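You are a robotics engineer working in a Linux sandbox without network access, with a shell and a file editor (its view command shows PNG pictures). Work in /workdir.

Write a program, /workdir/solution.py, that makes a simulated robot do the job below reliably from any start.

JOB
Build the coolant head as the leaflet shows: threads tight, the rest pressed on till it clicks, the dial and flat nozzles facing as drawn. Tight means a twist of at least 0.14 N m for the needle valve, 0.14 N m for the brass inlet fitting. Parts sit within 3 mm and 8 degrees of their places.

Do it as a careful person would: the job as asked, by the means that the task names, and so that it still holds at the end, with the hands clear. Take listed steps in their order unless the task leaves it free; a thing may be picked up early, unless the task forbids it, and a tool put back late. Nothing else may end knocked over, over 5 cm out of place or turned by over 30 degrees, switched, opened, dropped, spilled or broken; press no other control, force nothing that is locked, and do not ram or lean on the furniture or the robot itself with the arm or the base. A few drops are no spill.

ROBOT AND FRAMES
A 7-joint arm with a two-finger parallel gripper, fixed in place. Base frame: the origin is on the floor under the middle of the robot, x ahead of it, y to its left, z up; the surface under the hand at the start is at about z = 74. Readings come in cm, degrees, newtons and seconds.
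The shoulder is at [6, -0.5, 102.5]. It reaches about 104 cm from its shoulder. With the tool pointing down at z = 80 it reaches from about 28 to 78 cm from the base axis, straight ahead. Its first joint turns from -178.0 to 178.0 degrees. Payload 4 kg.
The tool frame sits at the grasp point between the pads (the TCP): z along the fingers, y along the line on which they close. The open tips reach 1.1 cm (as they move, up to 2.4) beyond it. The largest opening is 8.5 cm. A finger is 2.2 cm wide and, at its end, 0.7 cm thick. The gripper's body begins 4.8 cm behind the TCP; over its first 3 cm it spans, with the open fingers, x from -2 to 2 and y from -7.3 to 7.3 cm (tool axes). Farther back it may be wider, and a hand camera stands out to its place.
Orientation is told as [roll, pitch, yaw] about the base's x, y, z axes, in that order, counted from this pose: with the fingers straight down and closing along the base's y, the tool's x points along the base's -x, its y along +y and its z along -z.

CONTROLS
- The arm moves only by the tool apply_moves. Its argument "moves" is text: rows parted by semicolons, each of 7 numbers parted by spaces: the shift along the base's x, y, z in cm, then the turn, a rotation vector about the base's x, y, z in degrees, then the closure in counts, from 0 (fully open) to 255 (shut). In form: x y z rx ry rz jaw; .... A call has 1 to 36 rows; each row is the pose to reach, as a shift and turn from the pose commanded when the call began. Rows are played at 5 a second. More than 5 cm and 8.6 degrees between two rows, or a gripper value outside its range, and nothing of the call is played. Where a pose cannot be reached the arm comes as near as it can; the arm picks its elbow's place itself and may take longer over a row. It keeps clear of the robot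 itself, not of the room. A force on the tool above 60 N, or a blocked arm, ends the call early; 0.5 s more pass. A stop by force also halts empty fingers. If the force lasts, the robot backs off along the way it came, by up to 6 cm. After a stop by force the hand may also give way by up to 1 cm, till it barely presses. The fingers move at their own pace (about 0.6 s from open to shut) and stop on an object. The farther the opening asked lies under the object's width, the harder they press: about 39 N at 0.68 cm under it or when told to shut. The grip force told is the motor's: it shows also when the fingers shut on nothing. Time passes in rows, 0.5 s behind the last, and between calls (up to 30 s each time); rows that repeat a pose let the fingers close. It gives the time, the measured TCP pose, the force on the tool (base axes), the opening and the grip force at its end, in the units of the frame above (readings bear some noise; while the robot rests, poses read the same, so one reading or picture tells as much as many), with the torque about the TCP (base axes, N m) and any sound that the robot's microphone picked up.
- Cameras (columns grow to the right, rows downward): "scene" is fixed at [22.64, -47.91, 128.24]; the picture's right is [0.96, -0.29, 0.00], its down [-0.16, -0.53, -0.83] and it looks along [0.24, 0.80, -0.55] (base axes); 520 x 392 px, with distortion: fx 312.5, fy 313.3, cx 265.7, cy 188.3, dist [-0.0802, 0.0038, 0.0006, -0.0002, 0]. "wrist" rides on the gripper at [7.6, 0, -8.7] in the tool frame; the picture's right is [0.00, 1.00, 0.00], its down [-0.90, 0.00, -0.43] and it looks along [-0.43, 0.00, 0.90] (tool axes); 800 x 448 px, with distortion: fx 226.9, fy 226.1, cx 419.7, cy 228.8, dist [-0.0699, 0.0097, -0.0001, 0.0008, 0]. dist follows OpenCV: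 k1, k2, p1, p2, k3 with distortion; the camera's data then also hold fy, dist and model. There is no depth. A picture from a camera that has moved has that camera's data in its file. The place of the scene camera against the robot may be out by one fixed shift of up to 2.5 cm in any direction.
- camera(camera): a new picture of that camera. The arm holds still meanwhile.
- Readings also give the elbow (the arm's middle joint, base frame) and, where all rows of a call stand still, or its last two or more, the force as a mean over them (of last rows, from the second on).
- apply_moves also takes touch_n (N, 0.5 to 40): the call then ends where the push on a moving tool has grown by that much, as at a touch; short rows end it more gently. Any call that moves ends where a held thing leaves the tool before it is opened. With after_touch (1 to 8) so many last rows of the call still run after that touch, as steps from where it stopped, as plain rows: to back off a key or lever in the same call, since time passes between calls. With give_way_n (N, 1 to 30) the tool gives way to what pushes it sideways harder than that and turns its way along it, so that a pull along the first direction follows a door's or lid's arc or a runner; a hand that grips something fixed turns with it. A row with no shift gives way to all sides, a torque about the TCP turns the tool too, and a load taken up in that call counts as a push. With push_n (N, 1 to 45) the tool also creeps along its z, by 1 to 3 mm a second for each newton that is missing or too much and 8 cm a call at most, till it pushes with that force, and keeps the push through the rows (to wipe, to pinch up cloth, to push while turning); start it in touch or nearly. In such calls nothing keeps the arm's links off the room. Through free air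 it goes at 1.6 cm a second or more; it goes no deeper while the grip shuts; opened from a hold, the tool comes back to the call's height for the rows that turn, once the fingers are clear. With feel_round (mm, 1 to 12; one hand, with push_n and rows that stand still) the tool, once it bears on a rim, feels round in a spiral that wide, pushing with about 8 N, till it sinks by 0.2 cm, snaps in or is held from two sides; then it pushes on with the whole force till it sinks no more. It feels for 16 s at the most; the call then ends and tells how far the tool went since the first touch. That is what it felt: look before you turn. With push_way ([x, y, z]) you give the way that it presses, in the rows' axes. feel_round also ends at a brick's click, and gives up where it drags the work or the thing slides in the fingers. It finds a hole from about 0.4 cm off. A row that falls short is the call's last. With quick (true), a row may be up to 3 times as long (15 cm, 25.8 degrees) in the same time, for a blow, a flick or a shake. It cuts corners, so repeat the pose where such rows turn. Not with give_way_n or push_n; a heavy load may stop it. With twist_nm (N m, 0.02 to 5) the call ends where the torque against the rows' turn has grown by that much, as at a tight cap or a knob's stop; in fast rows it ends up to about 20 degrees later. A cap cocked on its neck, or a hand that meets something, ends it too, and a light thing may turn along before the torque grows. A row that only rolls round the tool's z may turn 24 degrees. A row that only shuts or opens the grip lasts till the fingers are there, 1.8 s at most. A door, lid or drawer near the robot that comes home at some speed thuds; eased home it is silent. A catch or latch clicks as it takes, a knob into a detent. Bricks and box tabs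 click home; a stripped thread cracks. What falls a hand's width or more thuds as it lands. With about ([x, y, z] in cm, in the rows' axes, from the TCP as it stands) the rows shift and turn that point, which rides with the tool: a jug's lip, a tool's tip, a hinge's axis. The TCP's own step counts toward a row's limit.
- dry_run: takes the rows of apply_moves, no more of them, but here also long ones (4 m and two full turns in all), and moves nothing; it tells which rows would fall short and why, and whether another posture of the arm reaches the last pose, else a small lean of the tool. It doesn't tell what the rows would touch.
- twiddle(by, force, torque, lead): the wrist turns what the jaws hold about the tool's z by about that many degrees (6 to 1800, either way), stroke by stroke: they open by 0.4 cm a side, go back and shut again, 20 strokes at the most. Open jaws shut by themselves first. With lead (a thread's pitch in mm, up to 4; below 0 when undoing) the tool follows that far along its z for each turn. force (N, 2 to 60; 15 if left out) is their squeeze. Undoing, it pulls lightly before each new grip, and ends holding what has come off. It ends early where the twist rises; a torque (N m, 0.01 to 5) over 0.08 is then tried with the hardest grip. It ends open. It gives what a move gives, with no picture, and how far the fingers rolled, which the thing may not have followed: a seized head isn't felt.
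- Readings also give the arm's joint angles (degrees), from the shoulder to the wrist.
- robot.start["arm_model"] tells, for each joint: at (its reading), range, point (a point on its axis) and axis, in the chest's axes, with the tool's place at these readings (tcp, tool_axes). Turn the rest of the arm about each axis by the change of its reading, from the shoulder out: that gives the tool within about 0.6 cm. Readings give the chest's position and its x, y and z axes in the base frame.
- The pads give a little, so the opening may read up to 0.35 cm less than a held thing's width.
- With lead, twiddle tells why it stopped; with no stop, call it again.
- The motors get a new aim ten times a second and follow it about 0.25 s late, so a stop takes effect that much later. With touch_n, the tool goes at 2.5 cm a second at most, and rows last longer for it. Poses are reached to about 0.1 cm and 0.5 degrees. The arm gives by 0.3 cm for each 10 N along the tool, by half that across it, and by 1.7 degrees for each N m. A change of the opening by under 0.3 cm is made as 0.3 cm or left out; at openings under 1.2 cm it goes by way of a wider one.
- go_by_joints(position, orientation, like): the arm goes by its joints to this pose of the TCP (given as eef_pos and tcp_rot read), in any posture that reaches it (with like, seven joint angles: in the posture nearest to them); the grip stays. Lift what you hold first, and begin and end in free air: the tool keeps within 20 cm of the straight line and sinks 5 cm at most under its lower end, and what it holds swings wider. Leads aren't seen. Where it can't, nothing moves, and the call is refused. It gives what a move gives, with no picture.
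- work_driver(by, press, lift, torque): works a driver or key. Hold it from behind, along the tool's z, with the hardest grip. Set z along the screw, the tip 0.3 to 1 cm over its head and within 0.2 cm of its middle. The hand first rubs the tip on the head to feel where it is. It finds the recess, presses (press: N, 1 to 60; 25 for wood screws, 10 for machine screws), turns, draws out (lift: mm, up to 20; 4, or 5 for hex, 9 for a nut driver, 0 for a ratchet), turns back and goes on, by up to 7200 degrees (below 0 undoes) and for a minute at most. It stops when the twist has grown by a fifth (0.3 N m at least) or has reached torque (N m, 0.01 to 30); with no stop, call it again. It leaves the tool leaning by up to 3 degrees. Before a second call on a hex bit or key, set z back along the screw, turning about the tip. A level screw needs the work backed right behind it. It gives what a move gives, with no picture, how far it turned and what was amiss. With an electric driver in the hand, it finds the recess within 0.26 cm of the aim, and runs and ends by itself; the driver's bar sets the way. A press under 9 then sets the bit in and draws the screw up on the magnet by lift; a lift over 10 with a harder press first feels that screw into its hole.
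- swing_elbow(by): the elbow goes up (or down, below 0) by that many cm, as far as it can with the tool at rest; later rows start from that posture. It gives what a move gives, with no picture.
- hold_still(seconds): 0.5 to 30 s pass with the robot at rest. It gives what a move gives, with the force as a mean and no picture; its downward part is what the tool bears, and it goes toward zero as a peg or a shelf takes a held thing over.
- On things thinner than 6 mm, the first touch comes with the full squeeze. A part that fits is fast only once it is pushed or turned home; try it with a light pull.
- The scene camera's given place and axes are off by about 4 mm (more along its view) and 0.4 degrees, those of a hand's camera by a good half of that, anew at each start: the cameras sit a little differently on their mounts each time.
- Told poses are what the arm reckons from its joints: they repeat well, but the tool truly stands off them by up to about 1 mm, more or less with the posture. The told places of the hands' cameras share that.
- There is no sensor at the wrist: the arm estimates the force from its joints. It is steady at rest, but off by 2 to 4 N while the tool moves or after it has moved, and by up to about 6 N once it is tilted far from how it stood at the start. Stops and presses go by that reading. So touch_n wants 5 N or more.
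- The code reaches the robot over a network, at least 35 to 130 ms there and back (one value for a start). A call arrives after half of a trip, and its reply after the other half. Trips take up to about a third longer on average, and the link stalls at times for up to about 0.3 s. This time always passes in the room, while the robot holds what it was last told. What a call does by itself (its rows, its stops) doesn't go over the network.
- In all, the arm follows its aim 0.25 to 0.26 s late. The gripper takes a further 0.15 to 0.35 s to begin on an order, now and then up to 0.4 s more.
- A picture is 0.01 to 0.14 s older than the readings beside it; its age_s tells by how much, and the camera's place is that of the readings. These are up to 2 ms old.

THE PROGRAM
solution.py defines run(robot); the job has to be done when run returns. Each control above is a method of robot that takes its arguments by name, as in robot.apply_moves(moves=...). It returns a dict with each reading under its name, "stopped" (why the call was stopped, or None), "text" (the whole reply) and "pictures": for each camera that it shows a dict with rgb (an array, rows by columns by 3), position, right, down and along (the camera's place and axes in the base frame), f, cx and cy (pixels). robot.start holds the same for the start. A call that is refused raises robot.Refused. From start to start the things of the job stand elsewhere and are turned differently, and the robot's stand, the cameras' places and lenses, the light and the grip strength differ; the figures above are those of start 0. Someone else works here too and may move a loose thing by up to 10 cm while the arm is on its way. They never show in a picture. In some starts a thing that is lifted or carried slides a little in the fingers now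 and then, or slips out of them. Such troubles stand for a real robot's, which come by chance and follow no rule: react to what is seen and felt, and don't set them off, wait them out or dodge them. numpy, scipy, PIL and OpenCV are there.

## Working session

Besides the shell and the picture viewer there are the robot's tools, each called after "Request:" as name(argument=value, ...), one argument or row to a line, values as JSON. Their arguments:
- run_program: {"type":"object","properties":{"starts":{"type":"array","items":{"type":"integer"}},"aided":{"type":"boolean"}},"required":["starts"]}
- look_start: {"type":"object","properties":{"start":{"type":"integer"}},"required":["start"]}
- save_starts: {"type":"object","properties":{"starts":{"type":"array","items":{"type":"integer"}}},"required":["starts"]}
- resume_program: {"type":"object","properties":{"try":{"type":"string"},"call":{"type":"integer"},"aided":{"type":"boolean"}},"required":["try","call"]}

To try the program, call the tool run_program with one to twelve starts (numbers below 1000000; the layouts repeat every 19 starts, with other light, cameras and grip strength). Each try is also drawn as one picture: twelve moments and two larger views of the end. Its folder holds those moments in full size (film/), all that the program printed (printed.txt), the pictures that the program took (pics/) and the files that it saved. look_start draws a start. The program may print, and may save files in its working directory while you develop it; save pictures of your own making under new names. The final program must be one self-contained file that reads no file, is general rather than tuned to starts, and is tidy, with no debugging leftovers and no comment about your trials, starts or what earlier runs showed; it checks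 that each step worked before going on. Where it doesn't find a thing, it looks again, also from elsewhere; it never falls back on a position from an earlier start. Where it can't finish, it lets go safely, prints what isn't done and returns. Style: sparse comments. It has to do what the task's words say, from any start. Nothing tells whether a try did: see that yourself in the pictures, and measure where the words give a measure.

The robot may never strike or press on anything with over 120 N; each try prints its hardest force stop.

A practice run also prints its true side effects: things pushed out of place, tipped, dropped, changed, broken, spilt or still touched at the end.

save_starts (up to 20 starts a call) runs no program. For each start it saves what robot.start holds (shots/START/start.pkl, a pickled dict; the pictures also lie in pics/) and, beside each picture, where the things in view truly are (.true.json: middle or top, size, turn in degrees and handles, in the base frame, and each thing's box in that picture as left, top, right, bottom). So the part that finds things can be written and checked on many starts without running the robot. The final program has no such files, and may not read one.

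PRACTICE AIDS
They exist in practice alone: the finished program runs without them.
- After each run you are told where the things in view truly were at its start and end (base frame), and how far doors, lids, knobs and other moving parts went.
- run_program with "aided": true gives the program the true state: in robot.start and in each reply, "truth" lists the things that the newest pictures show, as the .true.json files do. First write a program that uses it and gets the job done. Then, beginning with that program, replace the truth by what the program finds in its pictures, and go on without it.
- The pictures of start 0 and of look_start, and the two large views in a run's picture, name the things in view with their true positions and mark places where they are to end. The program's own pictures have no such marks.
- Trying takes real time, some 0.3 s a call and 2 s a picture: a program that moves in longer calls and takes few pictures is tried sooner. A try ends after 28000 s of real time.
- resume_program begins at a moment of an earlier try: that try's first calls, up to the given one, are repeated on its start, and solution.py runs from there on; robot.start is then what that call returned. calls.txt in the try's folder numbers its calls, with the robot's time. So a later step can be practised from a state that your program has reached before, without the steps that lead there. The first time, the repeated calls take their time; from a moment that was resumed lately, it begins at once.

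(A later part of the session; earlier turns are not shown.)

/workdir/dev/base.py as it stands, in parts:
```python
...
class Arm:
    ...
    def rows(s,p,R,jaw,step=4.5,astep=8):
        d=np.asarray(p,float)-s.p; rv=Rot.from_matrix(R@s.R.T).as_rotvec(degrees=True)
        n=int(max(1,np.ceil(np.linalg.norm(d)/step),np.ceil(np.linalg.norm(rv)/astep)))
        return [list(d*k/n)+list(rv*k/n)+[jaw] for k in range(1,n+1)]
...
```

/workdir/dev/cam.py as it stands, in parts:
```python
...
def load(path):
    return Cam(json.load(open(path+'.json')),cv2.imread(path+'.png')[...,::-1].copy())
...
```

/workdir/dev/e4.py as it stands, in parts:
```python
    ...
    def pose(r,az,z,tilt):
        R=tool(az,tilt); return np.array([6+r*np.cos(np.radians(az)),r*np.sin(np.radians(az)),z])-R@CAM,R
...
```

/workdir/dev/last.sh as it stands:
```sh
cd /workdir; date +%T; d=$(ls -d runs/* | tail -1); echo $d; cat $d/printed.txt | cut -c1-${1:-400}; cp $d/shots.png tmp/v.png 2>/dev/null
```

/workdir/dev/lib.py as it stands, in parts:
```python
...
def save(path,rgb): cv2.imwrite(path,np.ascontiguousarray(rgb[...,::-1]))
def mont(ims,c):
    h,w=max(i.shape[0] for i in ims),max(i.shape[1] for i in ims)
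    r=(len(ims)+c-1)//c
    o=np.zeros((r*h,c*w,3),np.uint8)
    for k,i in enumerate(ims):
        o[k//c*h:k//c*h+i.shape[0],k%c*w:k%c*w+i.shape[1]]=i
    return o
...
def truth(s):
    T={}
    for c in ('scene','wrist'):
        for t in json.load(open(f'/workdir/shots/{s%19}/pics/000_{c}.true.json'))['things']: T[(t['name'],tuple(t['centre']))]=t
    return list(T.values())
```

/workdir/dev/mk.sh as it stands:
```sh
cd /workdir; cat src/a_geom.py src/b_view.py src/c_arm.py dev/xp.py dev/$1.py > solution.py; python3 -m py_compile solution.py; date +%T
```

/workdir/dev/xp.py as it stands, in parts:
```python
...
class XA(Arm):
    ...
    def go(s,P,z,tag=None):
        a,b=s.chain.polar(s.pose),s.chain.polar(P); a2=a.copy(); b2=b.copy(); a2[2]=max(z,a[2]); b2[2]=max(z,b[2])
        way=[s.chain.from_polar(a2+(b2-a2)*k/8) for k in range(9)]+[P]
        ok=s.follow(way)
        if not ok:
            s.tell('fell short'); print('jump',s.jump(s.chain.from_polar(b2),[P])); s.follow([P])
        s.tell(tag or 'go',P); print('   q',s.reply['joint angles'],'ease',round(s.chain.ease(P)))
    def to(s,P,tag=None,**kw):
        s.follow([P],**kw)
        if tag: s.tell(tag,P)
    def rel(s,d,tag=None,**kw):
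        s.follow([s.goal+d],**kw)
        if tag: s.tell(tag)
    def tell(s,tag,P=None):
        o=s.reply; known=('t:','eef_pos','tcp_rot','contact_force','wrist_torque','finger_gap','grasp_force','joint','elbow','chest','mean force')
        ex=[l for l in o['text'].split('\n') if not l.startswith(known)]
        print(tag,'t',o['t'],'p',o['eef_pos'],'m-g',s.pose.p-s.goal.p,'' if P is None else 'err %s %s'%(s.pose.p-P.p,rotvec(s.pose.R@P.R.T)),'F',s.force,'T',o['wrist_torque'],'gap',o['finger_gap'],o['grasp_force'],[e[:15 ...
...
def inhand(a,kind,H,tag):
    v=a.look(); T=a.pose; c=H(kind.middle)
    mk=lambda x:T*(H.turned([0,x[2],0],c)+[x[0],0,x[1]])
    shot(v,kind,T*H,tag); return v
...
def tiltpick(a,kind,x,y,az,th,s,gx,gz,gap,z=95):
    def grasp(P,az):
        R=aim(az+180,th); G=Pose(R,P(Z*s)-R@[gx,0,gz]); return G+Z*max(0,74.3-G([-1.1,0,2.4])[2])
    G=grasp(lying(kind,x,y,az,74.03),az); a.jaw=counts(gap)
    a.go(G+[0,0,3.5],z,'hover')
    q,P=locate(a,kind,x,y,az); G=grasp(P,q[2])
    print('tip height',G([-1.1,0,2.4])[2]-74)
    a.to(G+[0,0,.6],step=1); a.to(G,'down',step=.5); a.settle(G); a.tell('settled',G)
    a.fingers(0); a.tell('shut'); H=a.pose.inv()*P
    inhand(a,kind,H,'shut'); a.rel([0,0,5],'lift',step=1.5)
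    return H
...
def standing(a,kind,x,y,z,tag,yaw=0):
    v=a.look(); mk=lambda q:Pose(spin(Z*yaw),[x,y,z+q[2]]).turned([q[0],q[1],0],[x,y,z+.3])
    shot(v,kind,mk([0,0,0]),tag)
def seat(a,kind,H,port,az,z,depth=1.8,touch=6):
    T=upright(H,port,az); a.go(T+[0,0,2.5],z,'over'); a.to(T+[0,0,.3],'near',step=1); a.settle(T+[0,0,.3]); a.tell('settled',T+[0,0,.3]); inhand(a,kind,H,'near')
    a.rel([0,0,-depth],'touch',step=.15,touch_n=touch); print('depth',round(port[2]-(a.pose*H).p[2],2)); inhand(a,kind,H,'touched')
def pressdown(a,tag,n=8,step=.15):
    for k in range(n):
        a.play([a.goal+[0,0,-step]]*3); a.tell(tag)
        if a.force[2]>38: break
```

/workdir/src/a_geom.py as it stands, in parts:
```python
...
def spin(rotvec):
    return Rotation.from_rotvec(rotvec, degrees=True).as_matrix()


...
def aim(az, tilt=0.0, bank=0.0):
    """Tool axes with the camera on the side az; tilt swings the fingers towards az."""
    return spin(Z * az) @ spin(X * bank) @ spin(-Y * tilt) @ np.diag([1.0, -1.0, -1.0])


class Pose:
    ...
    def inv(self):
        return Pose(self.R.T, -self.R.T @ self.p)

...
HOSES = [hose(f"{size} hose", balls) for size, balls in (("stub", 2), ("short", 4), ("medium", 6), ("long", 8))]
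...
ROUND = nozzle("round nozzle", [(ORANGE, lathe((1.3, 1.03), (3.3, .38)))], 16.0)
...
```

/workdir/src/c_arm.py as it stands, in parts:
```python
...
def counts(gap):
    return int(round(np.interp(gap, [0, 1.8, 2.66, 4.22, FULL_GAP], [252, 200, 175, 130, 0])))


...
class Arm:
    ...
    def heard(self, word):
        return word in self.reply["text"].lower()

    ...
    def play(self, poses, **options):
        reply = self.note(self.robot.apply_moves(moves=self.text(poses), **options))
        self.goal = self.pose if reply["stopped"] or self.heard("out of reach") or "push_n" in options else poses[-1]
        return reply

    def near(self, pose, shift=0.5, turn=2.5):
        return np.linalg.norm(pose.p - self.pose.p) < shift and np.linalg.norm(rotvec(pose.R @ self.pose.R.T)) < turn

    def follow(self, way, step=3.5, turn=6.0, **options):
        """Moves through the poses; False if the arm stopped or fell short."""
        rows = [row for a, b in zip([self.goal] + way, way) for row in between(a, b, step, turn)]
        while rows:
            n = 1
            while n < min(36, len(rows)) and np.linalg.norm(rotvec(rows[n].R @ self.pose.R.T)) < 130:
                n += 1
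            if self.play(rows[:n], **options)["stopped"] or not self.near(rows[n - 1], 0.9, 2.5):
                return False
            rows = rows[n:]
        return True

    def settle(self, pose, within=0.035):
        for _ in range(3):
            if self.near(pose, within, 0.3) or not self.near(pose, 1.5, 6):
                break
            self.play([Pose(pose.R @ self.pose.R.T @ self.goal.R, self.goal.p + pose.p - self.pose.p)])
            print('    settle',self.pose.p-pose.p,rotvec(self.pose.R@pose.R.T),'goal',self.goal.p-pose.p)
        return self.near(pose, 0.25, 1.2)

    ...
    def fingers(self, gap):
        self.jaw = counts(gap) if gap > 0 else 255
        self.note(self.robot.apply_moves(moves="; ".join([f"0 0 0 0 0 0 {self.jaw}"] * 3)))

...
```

View /workdir/tmp/v.png

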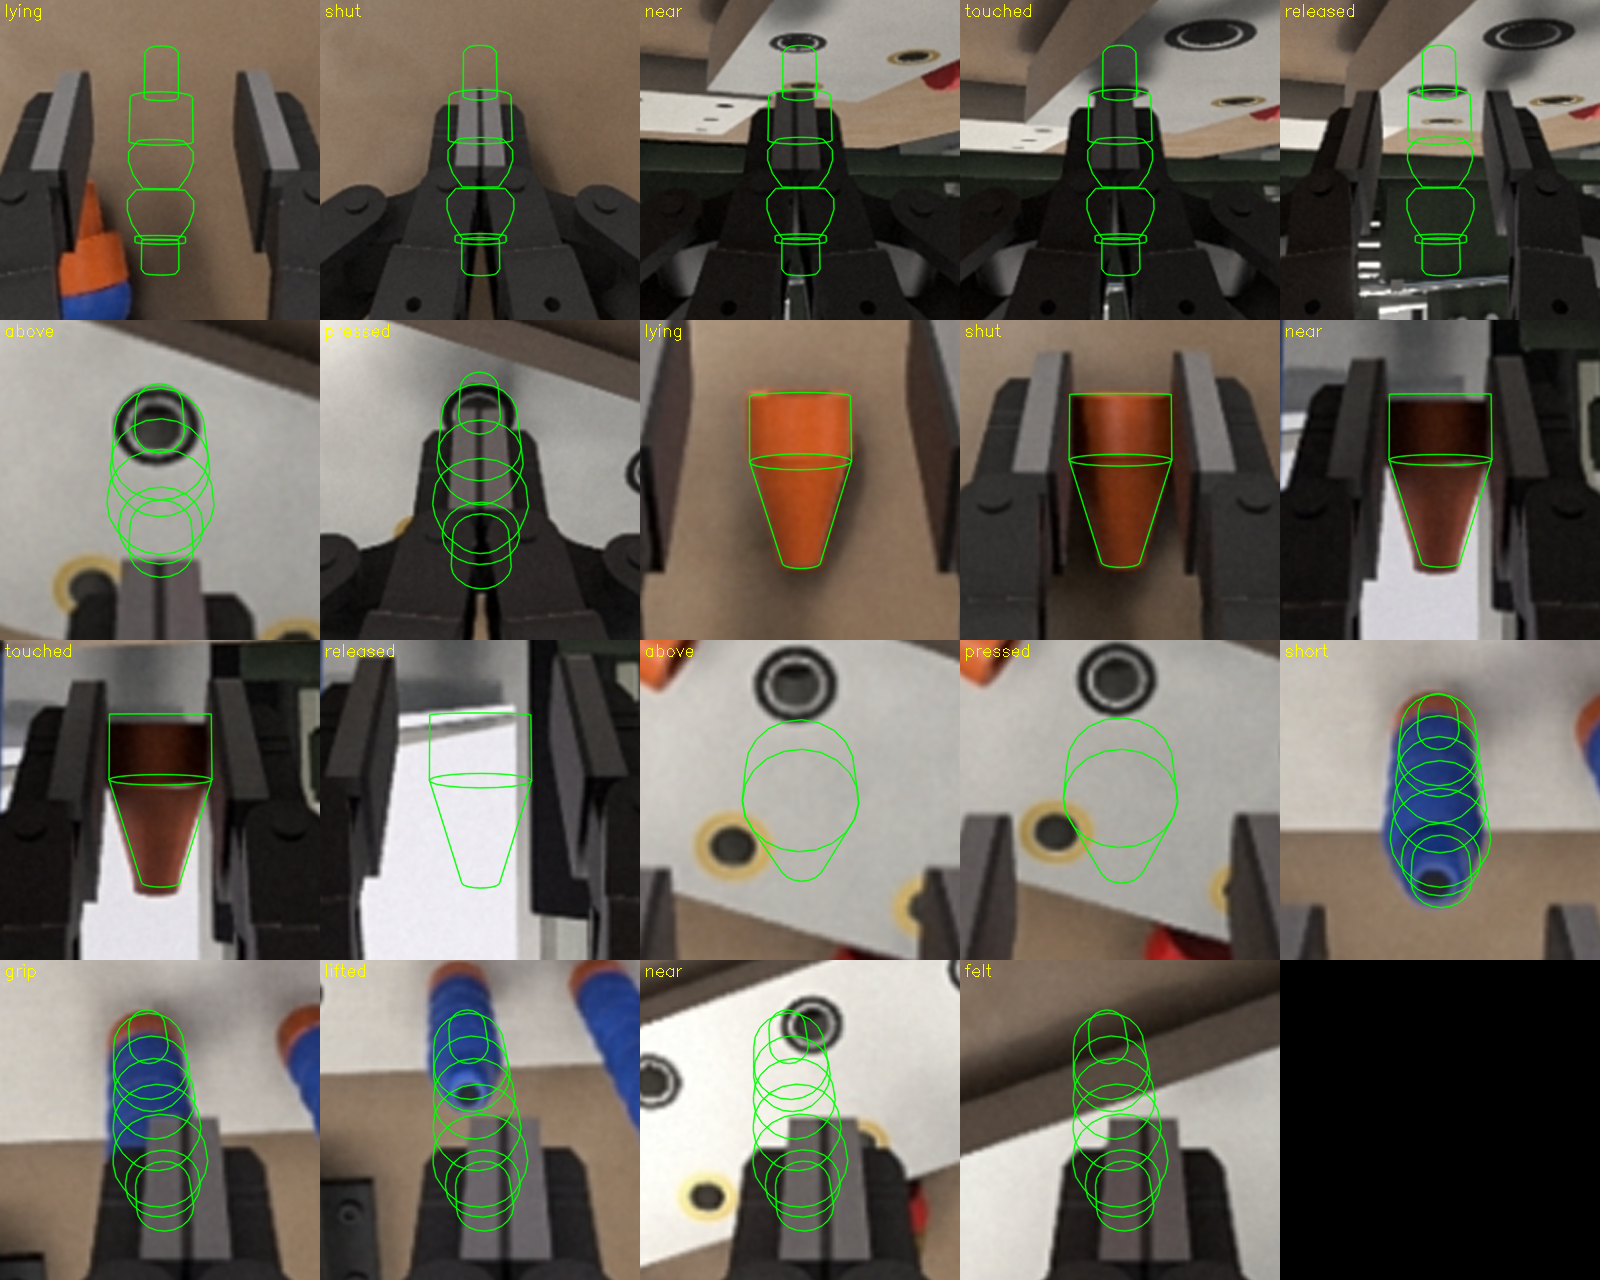

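```bash
cd /workdir && python3 - <<'E'
s=open('src/c_arm.py').read()
a=s.index('    def settle'); b=s.index('    def can')
s=s[:a]+'''    def settle(self, pose):
        """In free air: takes out what is left between the commanded and the measured pose."""
        for _ in range(2):
            if self.near(pose, 0.16, 0.7):
                break
            self.goal = self.pose
            self.follow([pose])
        return self.near(pose, 0.3, 1.5)

'''+s[b:]
s=s.replace("not self.near(rows[n - 1], 0.9, 2.5)","self.heard('out of reach')")
open('src/c_arm.py','w').write(s)
s=open('dev/xp.py').read()
s=s.replace("        s.tell(tag or 'go',P);","        s.settle(P); s.tell(tag or 'go',P);")
s=s.replace("a.settle(G); a.tell('settled',G)","a.settle(G)").replace("a.settle(T+[0,0,.3]); a.tell('settled',T+[0,0,.3]); ","")
open('dev/xp.py','w').write(s)
E
cat > dev/e7.py <<'E'
def run(robot):
    a=XA(robot); STUB,SHORT=HOSES[:2]; a.jaw=counts(3.4)
    R=aim(90); G=Pose(R,[68.3,-1.6,83.3]); a.go(G+[0,0,5],97,'above'); standing(a,SHORT,68.3,-1.6,74.8,'short')
    a.to(G,'around',step=1); a.fingers(0); a.tell('grip'); H=a.pose.inv()*Pose(np.eye(3),[68.3,-1.6,74.8]); inhand(a,SHORT,H,'grip')
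    a.rel([0,0,9],'lift',step=1); inhand(a,SHORT,H,'lifted')
    port=np.array([58.83,22.71,77.5]); T=Pose(spin(Z*-20),port)*H.inv()
    a.go(T+[0,0,2],92,'over'); a.to(T+[0.25,0.1,.2],'near',step=1); inhand(a,SHORT,H,'near')
    a.play([a.goal]*10,push_n=28,feel_round=5); a.tell('feel'); print(a.reply['text'][-400:]); inhand(a,SHORT,H,'felt')
    a.fingers(3.4); a.tell('open'); a.rel([0,0,5],'up',step=1); a.goal=a.pose
    H=tiltpick(a,ROUND,45.16,1.73,-97,50,.65,-.55,1.9,3.6,z=94)
    top=port+[0,0,8.1]
    seat(a,ROUND,H,top,-110,94,depth=1.8)
    a.fingers(3.2); a.tell('open'); standing(a,ROUND,*top[:2],top[2]-.8,'released')
    a.rel(-a.pose.R[:,2]*5,step=1); R=aim(20)
    a.jaw=counts(3.4); a.go(Pose(R,top+[0,0,6.5]),94,'above'); standing(a,ROUND,*top[:2],top[2]-.8,'above')
    G=Pose(R,top+[0,0,1.8]); a.to(G,'around',step=1); a.settle(G); a.fingers(0); a.tell('grip')
    pressdown(a,'press',9,.2)
    a.fingers(3.4); a.rel([0,0,6],'up',step=1); standing(a,ROUND,*top[:2],top[2]-.9,'pressed')
E
sh dev/mk.sh e7
```

```text
16:52:49
```

Request:
run_program(
  starts=[0],
)

```text
start 0: the program ran to its end; ended at 90 s after 50 calls; force stops 0; side effects: none; picture: runs/012_start0/film.png
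truly, at the start (base frame, cm): needle valve middle [46.4, 34.4, 75.1], turned -153.0 degrees; needle valve middle [49.1, 22.6, 75.1], turned -143.0 degrees; needle valve middle [67.4, 28.3, 75.1], turned -86.0 degrees; needle valve middle [67.1, 20.2, 75.1], turned 118.0 degrees; brass inlet fitting middle [69.7, 36.9, 75.2], turned -151.0 degrees; black stopper middle [65.8, 13.6, 75.0], turned 24.0 degrees; pressure gauge middle [43.0, 16.0, 75.1], turned 87.0 degrees; stub coolant hose middle [53.4, -13.3, 75.0], turned -111.0 degrees; short coolant hose middle [68.3, -1.6, 79.6], turned -90.0 degrees; medium coolant hose middle [68.4, -16.0, 81.1], turned -90.0 degrees; long coolant hose middle [68.4, -6.4, 82.5], turned -90.0 degrees; needle nozzle middle [62.0, -25.1, 74.7], turned 77.0 degrees; round nozzle middle [45.1, 1.6, 74.9], turned -97.0 degrees; flat nozzle middle [42.3, -8.6, 74.8], turned -61.0 degrees; fan nozzle middle [68.9, -23.3, 74.8], turned -7.0 degrees; hose block middle [68.4, -6.4, 75.2], turned -90.0 degrees
truly, at the end (base frame, cm): needle valve middle [46.4, 34.4, 75.1], turned -153.0 degrees; needle valve middle [49.1, 22.6, 75.1], turned -143.0 degrees; needle valve middle [67.4, 28.3, 75.1], turned -86.0 degrees; needle valve middle [67.1, 20.2, 75.1], turned 118.0 degrees; brass inlet fitting middle [69.7, 36.9, 75.2], turned -151.0 degrees; black stopper middle [65.8, 13.6, 75.0], turned 24.0 degrees; pressure gauge middle [43.0, 16.0, 75.1], turned 87.0 degrees; stub coolant hose middle [53.4, -13.3, 75.0], turned -111.0 degrees; short coolant hose middle [58.8, 22.7, 80.7], turned -107.0 degrees; medium coolant hose middle [68.4, -16.0, 81.1], turned -90.0 degrees; long coolant hose middle [68.4, -6.4, 82.5], turned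 -90.0 degrees; needle nozzle middle [62.0, -25.1, 74.7], turned 77.0 degrees; round nozzle middle [58.8, 22.7, 86.3], turned -99.0 degrees; flat nozzle middle [42.3, -8.6, 74.8], turned -61.0 degrees; fan nozzle middle [68.9, -23.3, 74.8], turned -7.0 degrees; leaflet middle [87.5, 27.1, 87.3], turned -91.0 degrees
g [-0.05  0.01 -0.04]  F [ 1.   1.7 -0.6] T [-0.22, 0.18, -0.09] gap 2.05 38.0 
over t 56.3 p [58.18, 20.88, 89.29] m-g [-0.02 -0.04 -0.04] err [-0.02 -0.04 -0.04] [ 0.21 -0.63  0.05] F [0.1 2.3 0.2] T [0.01, 0.29, -0.28] gap 2.05 39.0 
   q [-19.1, 44.5, -21.6, 108.6, -77.0, 40.2, -37.2] ease 24
near t 57.6 p [58.23, 20.9, 87.07] m-g [ 0.03 -0.02 -0.06] err [ 0.03 -0.02 -0.06] [ 0.26 -0.18  0.11] F [ 1.   1.9 -0.5] T [0.14, 0.27, -0.12] gap 2.05 38.9 
touch t 59.9 p [58.26, 21.05, 86.57] m-g [0. 0. 0.]  F [1.4 3.5 0.9] T [0.09, 0.11, -0.16] gap 2.05 39.3 ["stopped in row 7: the force on the tool changed by as much as was asked; the commanded pose now lies on the row's line, as far along as the tool got"]
depth 0.25
open t 61.7 p [58.18, 20.86, 86.6] m-g [-0.08 -0.19  0.03]  F [ 1.18  2.9  -0.59] T [-0.06, 0.18, -0.23] gap 3.23 0.0 
above t 70.2 p [58.78, 22.57, 92.13] m-g [-0.05 -0.14  0.03] err [-0.05 -0.14  0.03] [ 0.29 -0.21 -0.2 ] F [0.4 0.4 0.8] T [0.06, 0.13, 0.12] gap 3.23 0.0 
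   q [17.6, 42.0, -10.5, 68.9, 7.2, 69.5, -8.1] ease 47
around t 72.0 p [58.76, 22.55, 87.36] m-g [-0.07 -0.16 -0.04] err [-0.07 -0.16 -0.04] [ 0.29 -0.21 -0.3 ] F [0.4 0.3 1. ] T [0.02, 0.1, 0.21] gap 3.23 0.0 
grip t 74.6 p [58.82, 22.7, 87.42] m-g [-0.01 -0.01  0.02]  F [0.09 1.19 0.57] T [0.04, 0.11, 0.07] gap 2.09 38.9 
press t 75.8 p [58.85, 22.72, 87.32] m-g [0.02 0.01 0.12]  F [-0.51  1.18  2.96] T [0.07, 0.17, 0.04] gap 2.09 38.5 
press t 77.1 p [58.85, 22.73, 87.24] m-g [0.02 0.02 0.24]  F [-1.1   0.7   5.15] T [0.1, 0.1, 0.04] gap 2.09 38.6 
press t 78.3 p [58.85, 22.74, 87.21] m-g [0.02 0.03 0.41]  F [-1.89  0.29  7.14] T [0.09, 0.1, 0.03] gap 2.09 38.3 
press t 79.5 p [58.84, 22.74, 87.16] m-g [0.01 0.03 0.56]  F [-2.9  -0.18  9.9 ] T [0.03, 0.19, 0.04] gap 2.09 39.6 
press t 80.7 p [58.84, 22.73, 87.05] m-g [0.01 0.02 0.65]  F [-3.52 -0.38 10.92] T [0.07, 0.09, 0.02] gap 2.09 39.2 
press t 82.0 p [58.84, 22.73, 87.0] m-g [0.01 0.02 0.8 ]  F [-4.26 -0.76 13.05] T [-0.02, 0.11, 0.02] gap 2.09 38.7 
press t 83.2 p [58.85, 22.72, 86.62] m-g [0.02 0.01 0.62]  F [-3.06 -0.84 11.62] T [0.17, 0.18, 0.2] gap 2.09 38.9 ['heard: snap']
press t 84.4 p [58.85, 22.72, 86.62] m-g [0.02 0.01 0.82]  F [-3.87 -1.34 13.94] T [0.19, 0.21, 0.2] gap 2.09 38.2 
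press t 85.6 p [58.85, 22.72, 86.62] m-g [0.02 0.01 1.02]  F [-4.89 -1.77 17.06] T [0.18, 0.24, 0.2] gap 2.09 38.7 
up t 89.5 p [58.88, 22.73, 91.65] m-g [0.05 0.02 0.05]  F [ 0.7  0.5 -0.1] T [0.08, 0.03, 0.04] gap 3.34 0.1
```

```bash
sh /workdir/dev/last.sh 400 | head -36
```

```text
16:54:33
runs/012_start0
above t 12.7 p [68.34, -1.61, 88.35] m-g [ 0.04 -0.01  0.05] err [ 0.04 -0.01  0.05] [-0.2  0.1 -0.1] F [ 0.1 -0.1  0.5] T [0.01, 0.03, 0.17] gap 3.34 0.0 
   q [-10.5, 52.7, -22.0, 57.0, 18.3, 73.3, 81.3] ease 45
around t 14.4 p [68.31, -1.57, 83.3] m-g [0.01 0.03 0.  ] err [0.01 0.03 0.  ] [-0.2  0.1 -0.1] F [ 1.8 -0.3  1.1] T [0.08, 0.43, 0.19] gap 3.34 0.0 
grip t 16.3 p [68.28, -1.65, 83.29] m-g [-0.02 -0.05 -0.01]  F [ 1.69 -0.12  1.07] T [0.01, 0.46, 0.2] gap 1.98 38.5 
lift t 19.0 p [68.29, -1.58, 92.36] m-g [-0.01  0.02  0.06]  F [ 0.6  0.6 -0.1] T [-0.16, 0.02, -0.09] gap 1.98 38.9 
over t 22.0 p [58.78, 22.67, 88.02] m-g [-0.01  0.    0.03] err [-0.01  0.    0.03] [ 0.09 -0.03 -0.  ] F [-1.  -0.9  0.4] T [0.16, 0.01, 0.11] gap 1.98 39.1 
   q [13.6, 45.7, -18.7, 71.4, 14.7, 65.3, 36.8] ease 53
near t 23.0 p [59.05, 22.78, 86.21] m-g [0.01 0.01 0.02] err [0.01 0.01 0.02] [0.13 0.06 0.1 ] F [0.6 0.7 1.3] T [-0.15, 0.2, 0.1] gap 1.98 39.0 
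feel t 33.1 p [58.7, 22.58, 84.19] m-g [0. 0. 0.]  F [-0.04 -0.23  8.69] T [0.1, 0.1, 0.05] gap 1.98 38.9 ['the tool went since the first touch: [-0.37, -0.21, -1.69]', 'heard: snap', 'stopped in row 10: it sank and bears again, or is held from two sides; the commanded pose is now the measured one']
.1, 75.2, 15.3, 58.9, 36.0]
elbow: [36.3, 6.71, 130.91]
joints allow a turn about the tool's z of: [260.0, -160.0]
the tool went since the first touch: [-0.37, -0.21, -1.69]
chest position: [-0.0, -0.0, 102.49]
chest axes: [[1.0, 0.0, 0.0], [0.0, 1.0, 0.0], [0.0, 0.0, 1.0]]
heard: snap
stopped in row 10: it sank and bears again, or is held from two sides; the commanded pose is now the measured one
open t 35.1 p [58.78, 22.68, 84.1] m-g [ 0.08  0.1  -0.09]  F [ 0.31 -0.09  0.89] T [0.08, 0.04, 0.13] gap 3.38 0.1 
up t 36.7 p [58.75, 22.74, 89.17] m-g [ 0.05  0.16 -0.02]  F [ 0.1  0.1 -0.4] T [0.16, -0.18, 0.02] gap 3.38 0.1 
hover t 41.7 p [45.21, 1.6, 80.26] m-g [ 0.07  0.01 -0.08] err [ 0.07  0.01 -0.08] [0.01 0.06 0.28] F [0.8 2.1 0.1] T [-0.21, 0.2, -0.11] gap 3.69 0.0 
   q [-59.8, 60.8, -44.4, 109.8, -13.0, 40.0, 121.7] ease 31
located round nozzle [ 45.21   1.58 -96.66] 1.1
tip height 0.4565455795388118
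down t 44.2 p [45.2, 1.46, 76.86] m-g [0.   0.02 0.02] err [0.   0.02 0.02] [-0.19  0.09  0.34] F [1.3 3.2 0.6] T [-0.25, 0.24, -0.13] gap 3.69 0.2 
shut t 45.9 p [45.19, 1.46, 76.86] m-g [-0.01  0.02  0.02]  F [1.17 3.03 0.63] T [-0.22, 0.23, -0.13] gap 2.05 38.6 
lift t 47.5 p [45.15, 1.45, 81.8] m-g [-0.05  0.01 -0.04]  F [ 1.   1.7 -0.6] T [-0.22, 0.18, -0.09] gap 2.05 38.0 
over t 56.3 p [58.18, 20.88, 89.29] m-g [-0.02 -0.04 -0.04] err [-0.02 -0.04 -0.04] [ 0.21 -0.63  0.05] F [0.1 2.3 0.2] T [0.01, 0.29, -0.28] gap 2.05 39.0 
   q [-19.1, 44.5, -21.6, 108.6, -77.0, 40.2, -37.2] ease 24
near t 57.6 p [58.23, 20.9, 87.07] m-g [ 0.03 -0.02 -0.06] err [ 0.03 -0.02 -0.06] [ 0.26 -0.18  0.11] F [ 1.   1.9 -0.5] T [0.14, 0.27, -0.12] gap 2.05 38.9 
touch t 59.9 p [58.26, 21.05, 86.57] m-g [0. 0. 0.]  F [1.4 3.5 0.9] T [0.09, 0.11, -0.16] gap 2.05 39.3 ["stopped in row 7: the force on the tool changed by as much as was asked; the commanded pose now lies on the row's line, as far along as the tool got"]
depth 0.25
open t 61.7 p [58.18, 20.86, 86.6] m-g [-0.08 -0.19  0.03]  F [ 1.18  2.9  -0.59] T [-0.06, 0.18, -0.23] gap 3.23 0.0 
above t 70.2 p [58.78, 22.57, 92.13] m-g [-0.05 -0.14  0.03] err [-0.05 -0.14  0.03] [ 0.29 -0.21 -0.2 ] F [0.4 0.4 0.8] T [0.06, 0.13, 0.12] gap 3.23 0.0 
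   q [17.6, 42.0, -10.5, 68.9, 7.2, 69.5, -8.1] ease 47
```

View /workdir/tmp/v.png

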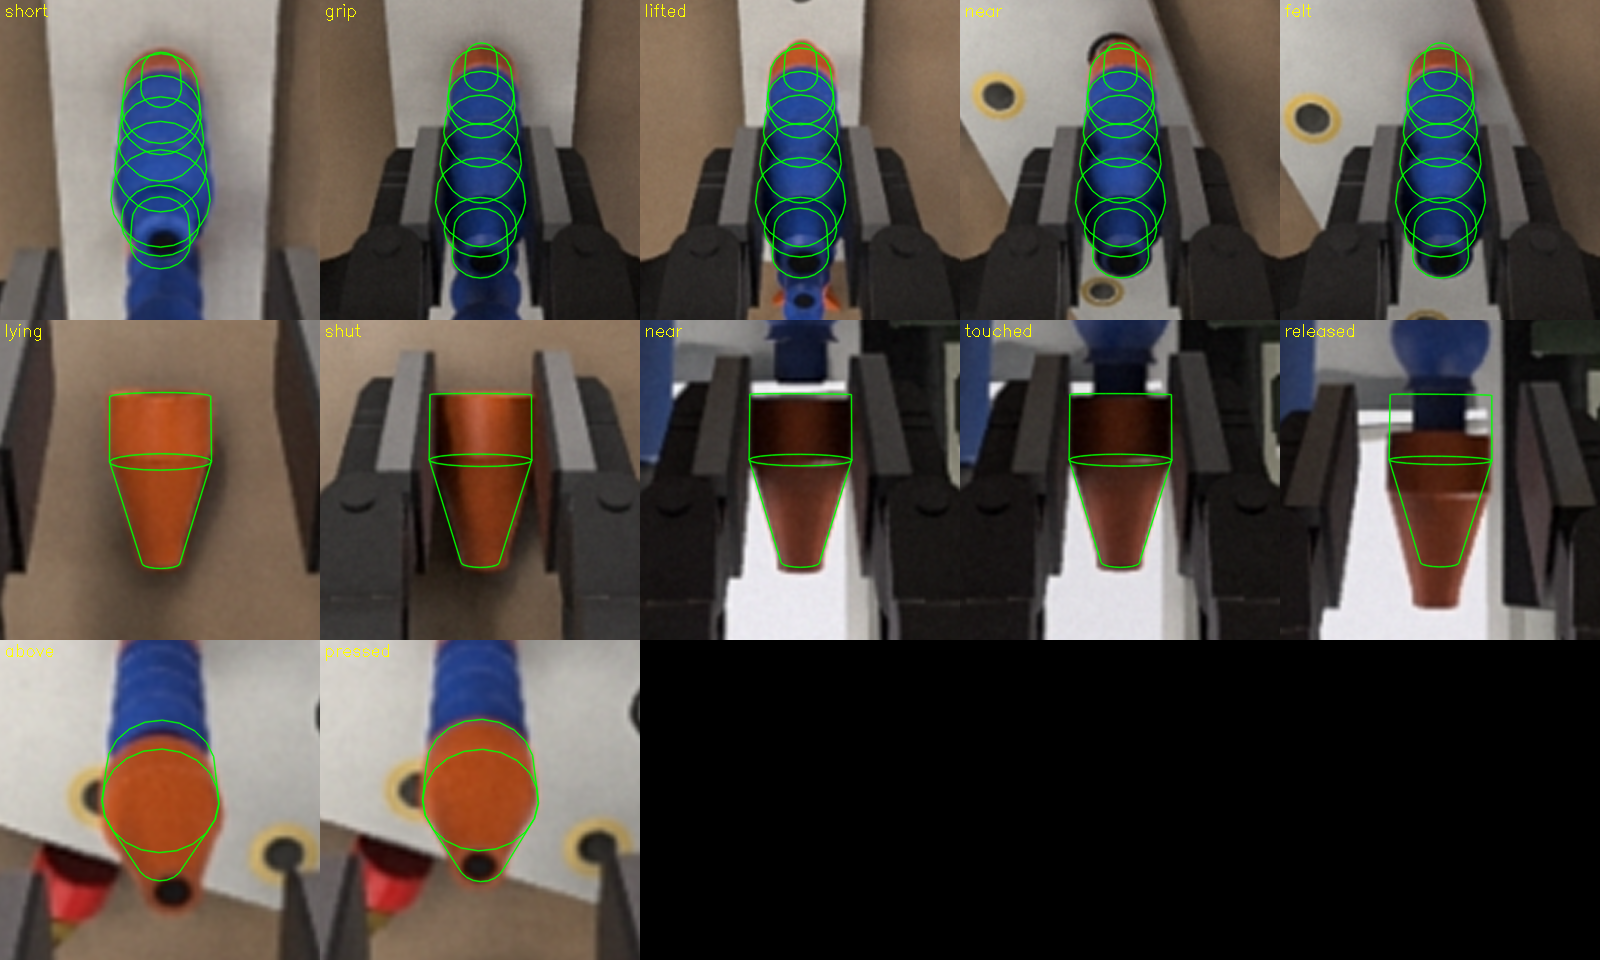

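```bash
cd /workdir && cat dev/e4.py; ls tmp; cat tmp/m3.py; ls runs/006_start1/pics; python3 - <<'E'
import pickle
d=pickle.load(open('shots/0/start.pkl','rb')); print({k:v for k,v in d.items() if k not in('pictures','text')})
E
```

```text
def run(robot):
    a=Arm(robot); T=robot.start['truth']
    L=[t for t in T if t['name']=='long coolant hose'][0]
    P=np.array([t['centre'] for t in T])-[6,0,0]; az=np.degrees(np.arctan2(P[:,1],P[:,0])); az0=(az.min()+az.max())/2
    def pose(r,az,z,tilt):
        R=tool(az,tilt); return np.array([6+r*np.cos(np.radians(az)),r*np.sin(np.radians(az)),z])-R@CAM,R
    a.go(a.p*[1,1,0]+[0,0,108])
    a.jump(*pose(50,az0-39,112,10))
    for k in (-39,-13,13,39):
        a.go(*pose(50,az0+k,112,10)); a.pic()
    for k in (39,13,-13,-39):
        a.go(*pose(68,az0+k,112,20)); a.pic()
    a.go(*pose(60,az0-10,112,40))
    a.go(*pose(60,az0+5,112,70)); a.pic()
f1.py
m1.py
m2.py
m3.py
m4.py
m5.py
mont.py
scene0.png
scene18.png
scene9.png
tt.py
v.png
v2.png
wrist0.png
wrist12.png
wrist18.png
wrist6.png
ws.py
import sys; sys.path.insert(0,'dev')
from cam import *
from base import *
from scipy.optimize import least_squares
from scipy.ndimage import map_coordinates
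np.set_printoptions(precision=3,suppress=True,linewidth=160)
d='runs/005_start0/pics/'
names=['023','026','029','031','034','036','038','044','047']
C=[load(d+n+'_wrist') for n in names]
def circle(c,P,r):
    g=np.log(c.rgb[...,2].astype(float)+c.rgb[...,1]+20)
    a=np.linspace(0,2*np.pi,32,endpoint=False); D=np.c_[np.cos(a),np.sin(a),0*a]
    uv=c.proj(P)
    if not(15<uv[0]<785 and 15<uv[1]<300) or (P-c.C)@c.R[2]/np.linalg.norm(P-c.C)<0.5: return None
    def samp(X): u=c.proj(X); return map_coordinates(g,[u[...,1],u[...,0]],order=1)
    G=np.stack(np.meshgrid(np.arange(-.6,.61,.06),np.arange(-.6,.61,.06),[0]),-1).reshape(-1,3)
    e=samp(P+G[:,None]+D*(r+.12))-samp(P+G[:,None]+D*(r-.12))
    sc=np.minimum(e,0.5).mean(1); P=P+G[sc.argmax()]
    if sc.max()<0.2: return None
    g=c.rgb[...,2].astype(float)+c.rgb[...,1]
    for it in range(2):
        t=np.arange(-.25,.251,.01)+r
        s=samp(P+D[:,None]*t[None,:,None]); ds=np.clip(np.gradient(s,axis=1),0,None)**3
        rr=(ds*t).sum(1)/(ds.sum(1)+1e-9)
        A=np.c_[D[:,:2],np.ones(32)]; x=np.linalg.lstsq(A,rr,rcond=None)[0]; res=np.std(A@x-rr)
        P=P+[x[0],x[1],0]
    if res>0.04: return None
    return c.proj(P),x[2]
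M=[(56.4,33.35,77,.58)]+[(54.1,28-5.4*k,77,.58) for k in range(4)]+[(54.1,6.3,77,.95)]+[(58.7,28-5.4*k,77,.95) for k in range(5)]
M+=[(x,y,76.4,.62) for x in (63.6,57.7) for y in (54.8,49.4,44)]
M=np.array(M); obs=[]
for i,c in enumerate(C):
    rs=[]
    for j,m in enumerate(M):
        o=circle(c,m[:3].copy(),m[3])
        if o: obs.append((i,j,o[0])); rs.append(round(o[1],2))
    print(names[i],rs)
Rct=np.array([[0,1,0],[-.903,0,-.43],[-.43,0,.903]])
import copy
def res(x,per):
    P=x[6:6+3*len(M)].reshape(-1,3); out=[]; T=x[6+3*len(M):].reshape(-1,3)
    for i,j,uv in obs:
        c=copy.copy(C[i]); c.C=c.C+x[:3]@c.R+(T[i] if per else 0); c.R=Rot.from_rotvec(x[3:6],degrees=True).as_matrix()@c.R
        out+=list(c.proj(P[j])-uv)
    if per: out+=list(T.ravel()/0.05*0.15)
    return np.array(out)
for per in (0,1):
    r=least_squares(res,np.r_[np.zeros(6),M[:,:3].ravel(),np.zeros(3*len(C)*per)],args=(per,),loss='soft_l1',f_scale=0.3)
    print(r.x[:6],np.std(r.fun)); print(r.x[6:].reshape(-1,3))
000_scene.json
000_scene.png
000_wrist.json
000_wrist.png
005_wrist.json
005_wrist.png
007_wrist.json
007_wrist.png
009_wrist.json
009_wrist.png
012_wrist.json
012_wrist.png
014_wrist.json
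014_wrist.png
016_wrist.json
016_wrist.png
019_wrist.json
019_wrist.png
021_wrist.json
021_wrist.png
025_wrist.json
025_wrist.png
{'stopped': None, 't': 0.0, 'eef_pos': [42.57, -17.24, 109.59], 'tcp_rot': [0.1, 0.0, 0.0], 'contact_force': [0.0, 0.0, 0.0], 'wrist_torque': [0.0, 0.0, 0.0], 'finger_gap': 8.51, 'grasp_force': 0.0, 'joint angles': [-0.3, 13.3, 33.0, 83.8, -7.3, 85.1, -146.8], 'elbow': [15.99, -0.7, 143.3], 'chest position': [-0.0, -0.0, 102.49], 'chest axes': [[1.0, -0.0002, 0.0], [0.0002, 1.0, 0.0], [0.0, 0.0, 1.0]], 'arm_model': {'at': [-0.34, 13.3, 32.95, 83.78, -7.28, 85.11, -146.8], 'range': [[-175.0, 175.0], [-126.0, 126.0], [-175.0, 175.0], [2.0, 145.0], [-175.0, 175.0], [-117.0, 117.0], [-175.0, 175.0]], 'point': [[6.0, 0.0, -12.84], [6.0, -0.54, 0.0], [10.83, -1.2, 20.47], [16.01, -0.7, 40.87], [33.73, -11.54, 38.99], [42.57, -17.3, 38.07], [42.57, -17.26, 21.33]], 'axis': [[0.0, 0.0, 1.0], [0.0059, 1.0, 0.0], [-0.23, 0.0013, -0.9732], [0.5343, 0.836, -0.1251], [-0.8336, 0.5456, 0.0864], [0.5478, 0.8366, 0.0011], [0.0004, -0.0015, 1.0]], 'slides': [False, False, False, False, False, False, False], 'tcp': [42.56, -17.24, 7.12], 'tool_axes': [[-1.0, 0.0002, 0.0004], [0.0002, 1.0, 0.0015], [-0.0004, 0.0015, -1.0]]}}
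```

```bash
cd /workdir && cat > tmp/t1.py <<'E'
exec(open('dev/lib.py').read())
import matplotlib
for s in range(19):
    T=truth(s); d=pickle.load(open(f'shots/{s}/start.pkl','rb')); sh=d['arm_model']['point'][0]
    P=np.array([t['centre'] for t in T if not any(k in t['name'] for k in('leaflet','block','thermos','flash'))])-[sh[0],sh[1],0]
    az=np.degrees(np.arctan2(P[:,1],P[:,0])); r=np.hypot(P[:,0],P[:,1])
    oth=[(t['name'],[round(c) for c in t['centre']]) for t in T if any(k in t['name'] for k in('leaflet','block','thermos','flash'))]
    print(s,len(P),'az',az.min().round(),az.max().round(),'r',r.min().round(),r.max().round(),'z',round(P[:,2].min(),1),'eef',np.round(d['eef_pos']),d['tcp_rot'],round(d['chest position'][2],1),oth)
E
python3 tmp/t1.py 2>&1 || (sed -i '/matplotlib/d' tmp/t1.py; python3 tmp/t1.py); python3 - <<'E'
import os; os.chdir('/workdir'); exec(open('dev/lib.py').read())
fs=sorted(glob.glob('runs/006_start6/pics/0*_wrist.png'))[1:9]
save('tmp/v.png',mont([cv2.imread(f)[...,::-1] for f in fs],2))
E
```

```text
Traceback (most recent call last):
  File "/workdir/tmp/t1.py", line 2, in <module>
    import matplotlib
ModuleNotFoundError: No module named 'matplotlib'
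0 15 az -24.0 40.0 r 37.0 74.0 z 74.7 eef [ 43. -17. 110.] [0.1, 0.0, 0.0] 102.5 [('hose block', [68, -6, 75])]
1 15 az -37.0 56.0 r 46.0 86.0 z 74.7 eef [ 39.  17. 101.] [-0.2, 0.0, 0.1] 102.5 [('hose block', [60, -6, 75])]
2 15 az -45.0 41.0 r 39.0 76.0 z 74.7 eef [ 37.  27. 108.] [-0.1, 0.1, 0.0] 102.5 [('valve block', [61, 30, 75])]
3 15 az -35.0 41.0 r 46.0 83.0 z 74.7 eef [ 43.  17. 106.] [0.0, 0.1, -0.1] 102.5 []
4 15 az -43.0 42.0 r 42.0 78.0 z 74.7 eef [ 54.   3. 101.] [0.0, 0.0, 0.0] 102.5 [('hose block', [65, -10, 75])]
5 15 az -35.0 49.0 r 33.0 74.0 z 74.7 eef [ 44. -15. 107.] [-0.1, -0.1, 0.1] 102.5 [('hose block', [74, -16, 75])]
6 15 az -19.0 66.0 r 40.0 97.0 z 74.7 eef [ 34.  36. 102.] [0.1, 0.0, 0.0] 102.5 [('valve block', [56, 64, 75])]
7 15 az -36.0 48.0 r 40.0 78.0 z 74.7 eef [32. 33. 99.] [0.0, 0.0, 0.0] 102.5 [('valve block', [60, 38, 75])]
8 15 az -33.0 41.0 r 45.0 78.0 z 74.7 eef [ 37.  28. 104.] [-0.1, 0.1, 0.1] 102.5 [('valve block', [56, 44, 75])]
9 15 az -54.0 32.0 r 48.0 88.0 z 74.7 eef [ 43.  -9. 110.] [0.0, -0.1, 0.0] 102.5 []
10 15 az -34.0 55.0 r 43.0 95.0 z 74.7 eef [ 43.  17. 101.] [0.0, 0.0, 0.0] 102.5 [('hose block', [58, 1, 75])]
11 15 az -27.0 54.0 r 35.0 82.0 z 74.7 eef [ 44.  10. 106.] [0.1, 0.0, -0.1] 102.5 [('hose block', [66, -13, 75])]
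12 15 az -30.0 62.0 r 34.0 80.0 z 74.7 eef [ 33.  32. 107.] [-0.1, 0.0, 0.1] 102.5 []
13 15 az -30.0 54.0 r 34.0 82.0 z 74.7 eef [ 48.  25. 100.] [0.0, 0.0, 0.0] 102.5 [('valve block', [59, 43, 75])]
14 15 az -33.0 48.0 r 33.0 76.0 z 74.7 eef [ 50. -22. 104.] [0.0, -0.1, 0.0] 102.5 [('hose block', [62, -19, 75])]
15 15 az -30.0 53.0 r 40.0 75.0 z 74.7 eef [ 54.   9. 101.] [0.0, 0.0, 0.0] 102.5 [('hose block', [62, -10, 75])]
16 15 az -77.0 2.0 r 32.0 76.0 z 74.7 eef [ 17. -40. 110.] [0.0, 0.0, 0.0] 102.5 [('hose block', [40, -54, 75])]
17 15 az -21.0 58.0 r 38.0 87.0 z 74.7 eef [ 37.  29. 107.] [0.0, 0.0, -0.1] 102.5 [('valve block', [56, 54, 75])]
18 15 az -24.0 59.0 r 40.0 78.0 z 74.7 eef [ 46.  -0. 104.] [0.0, 0.1, 0.0] 102.5 [('hose block', [61, -4, 75])]
```

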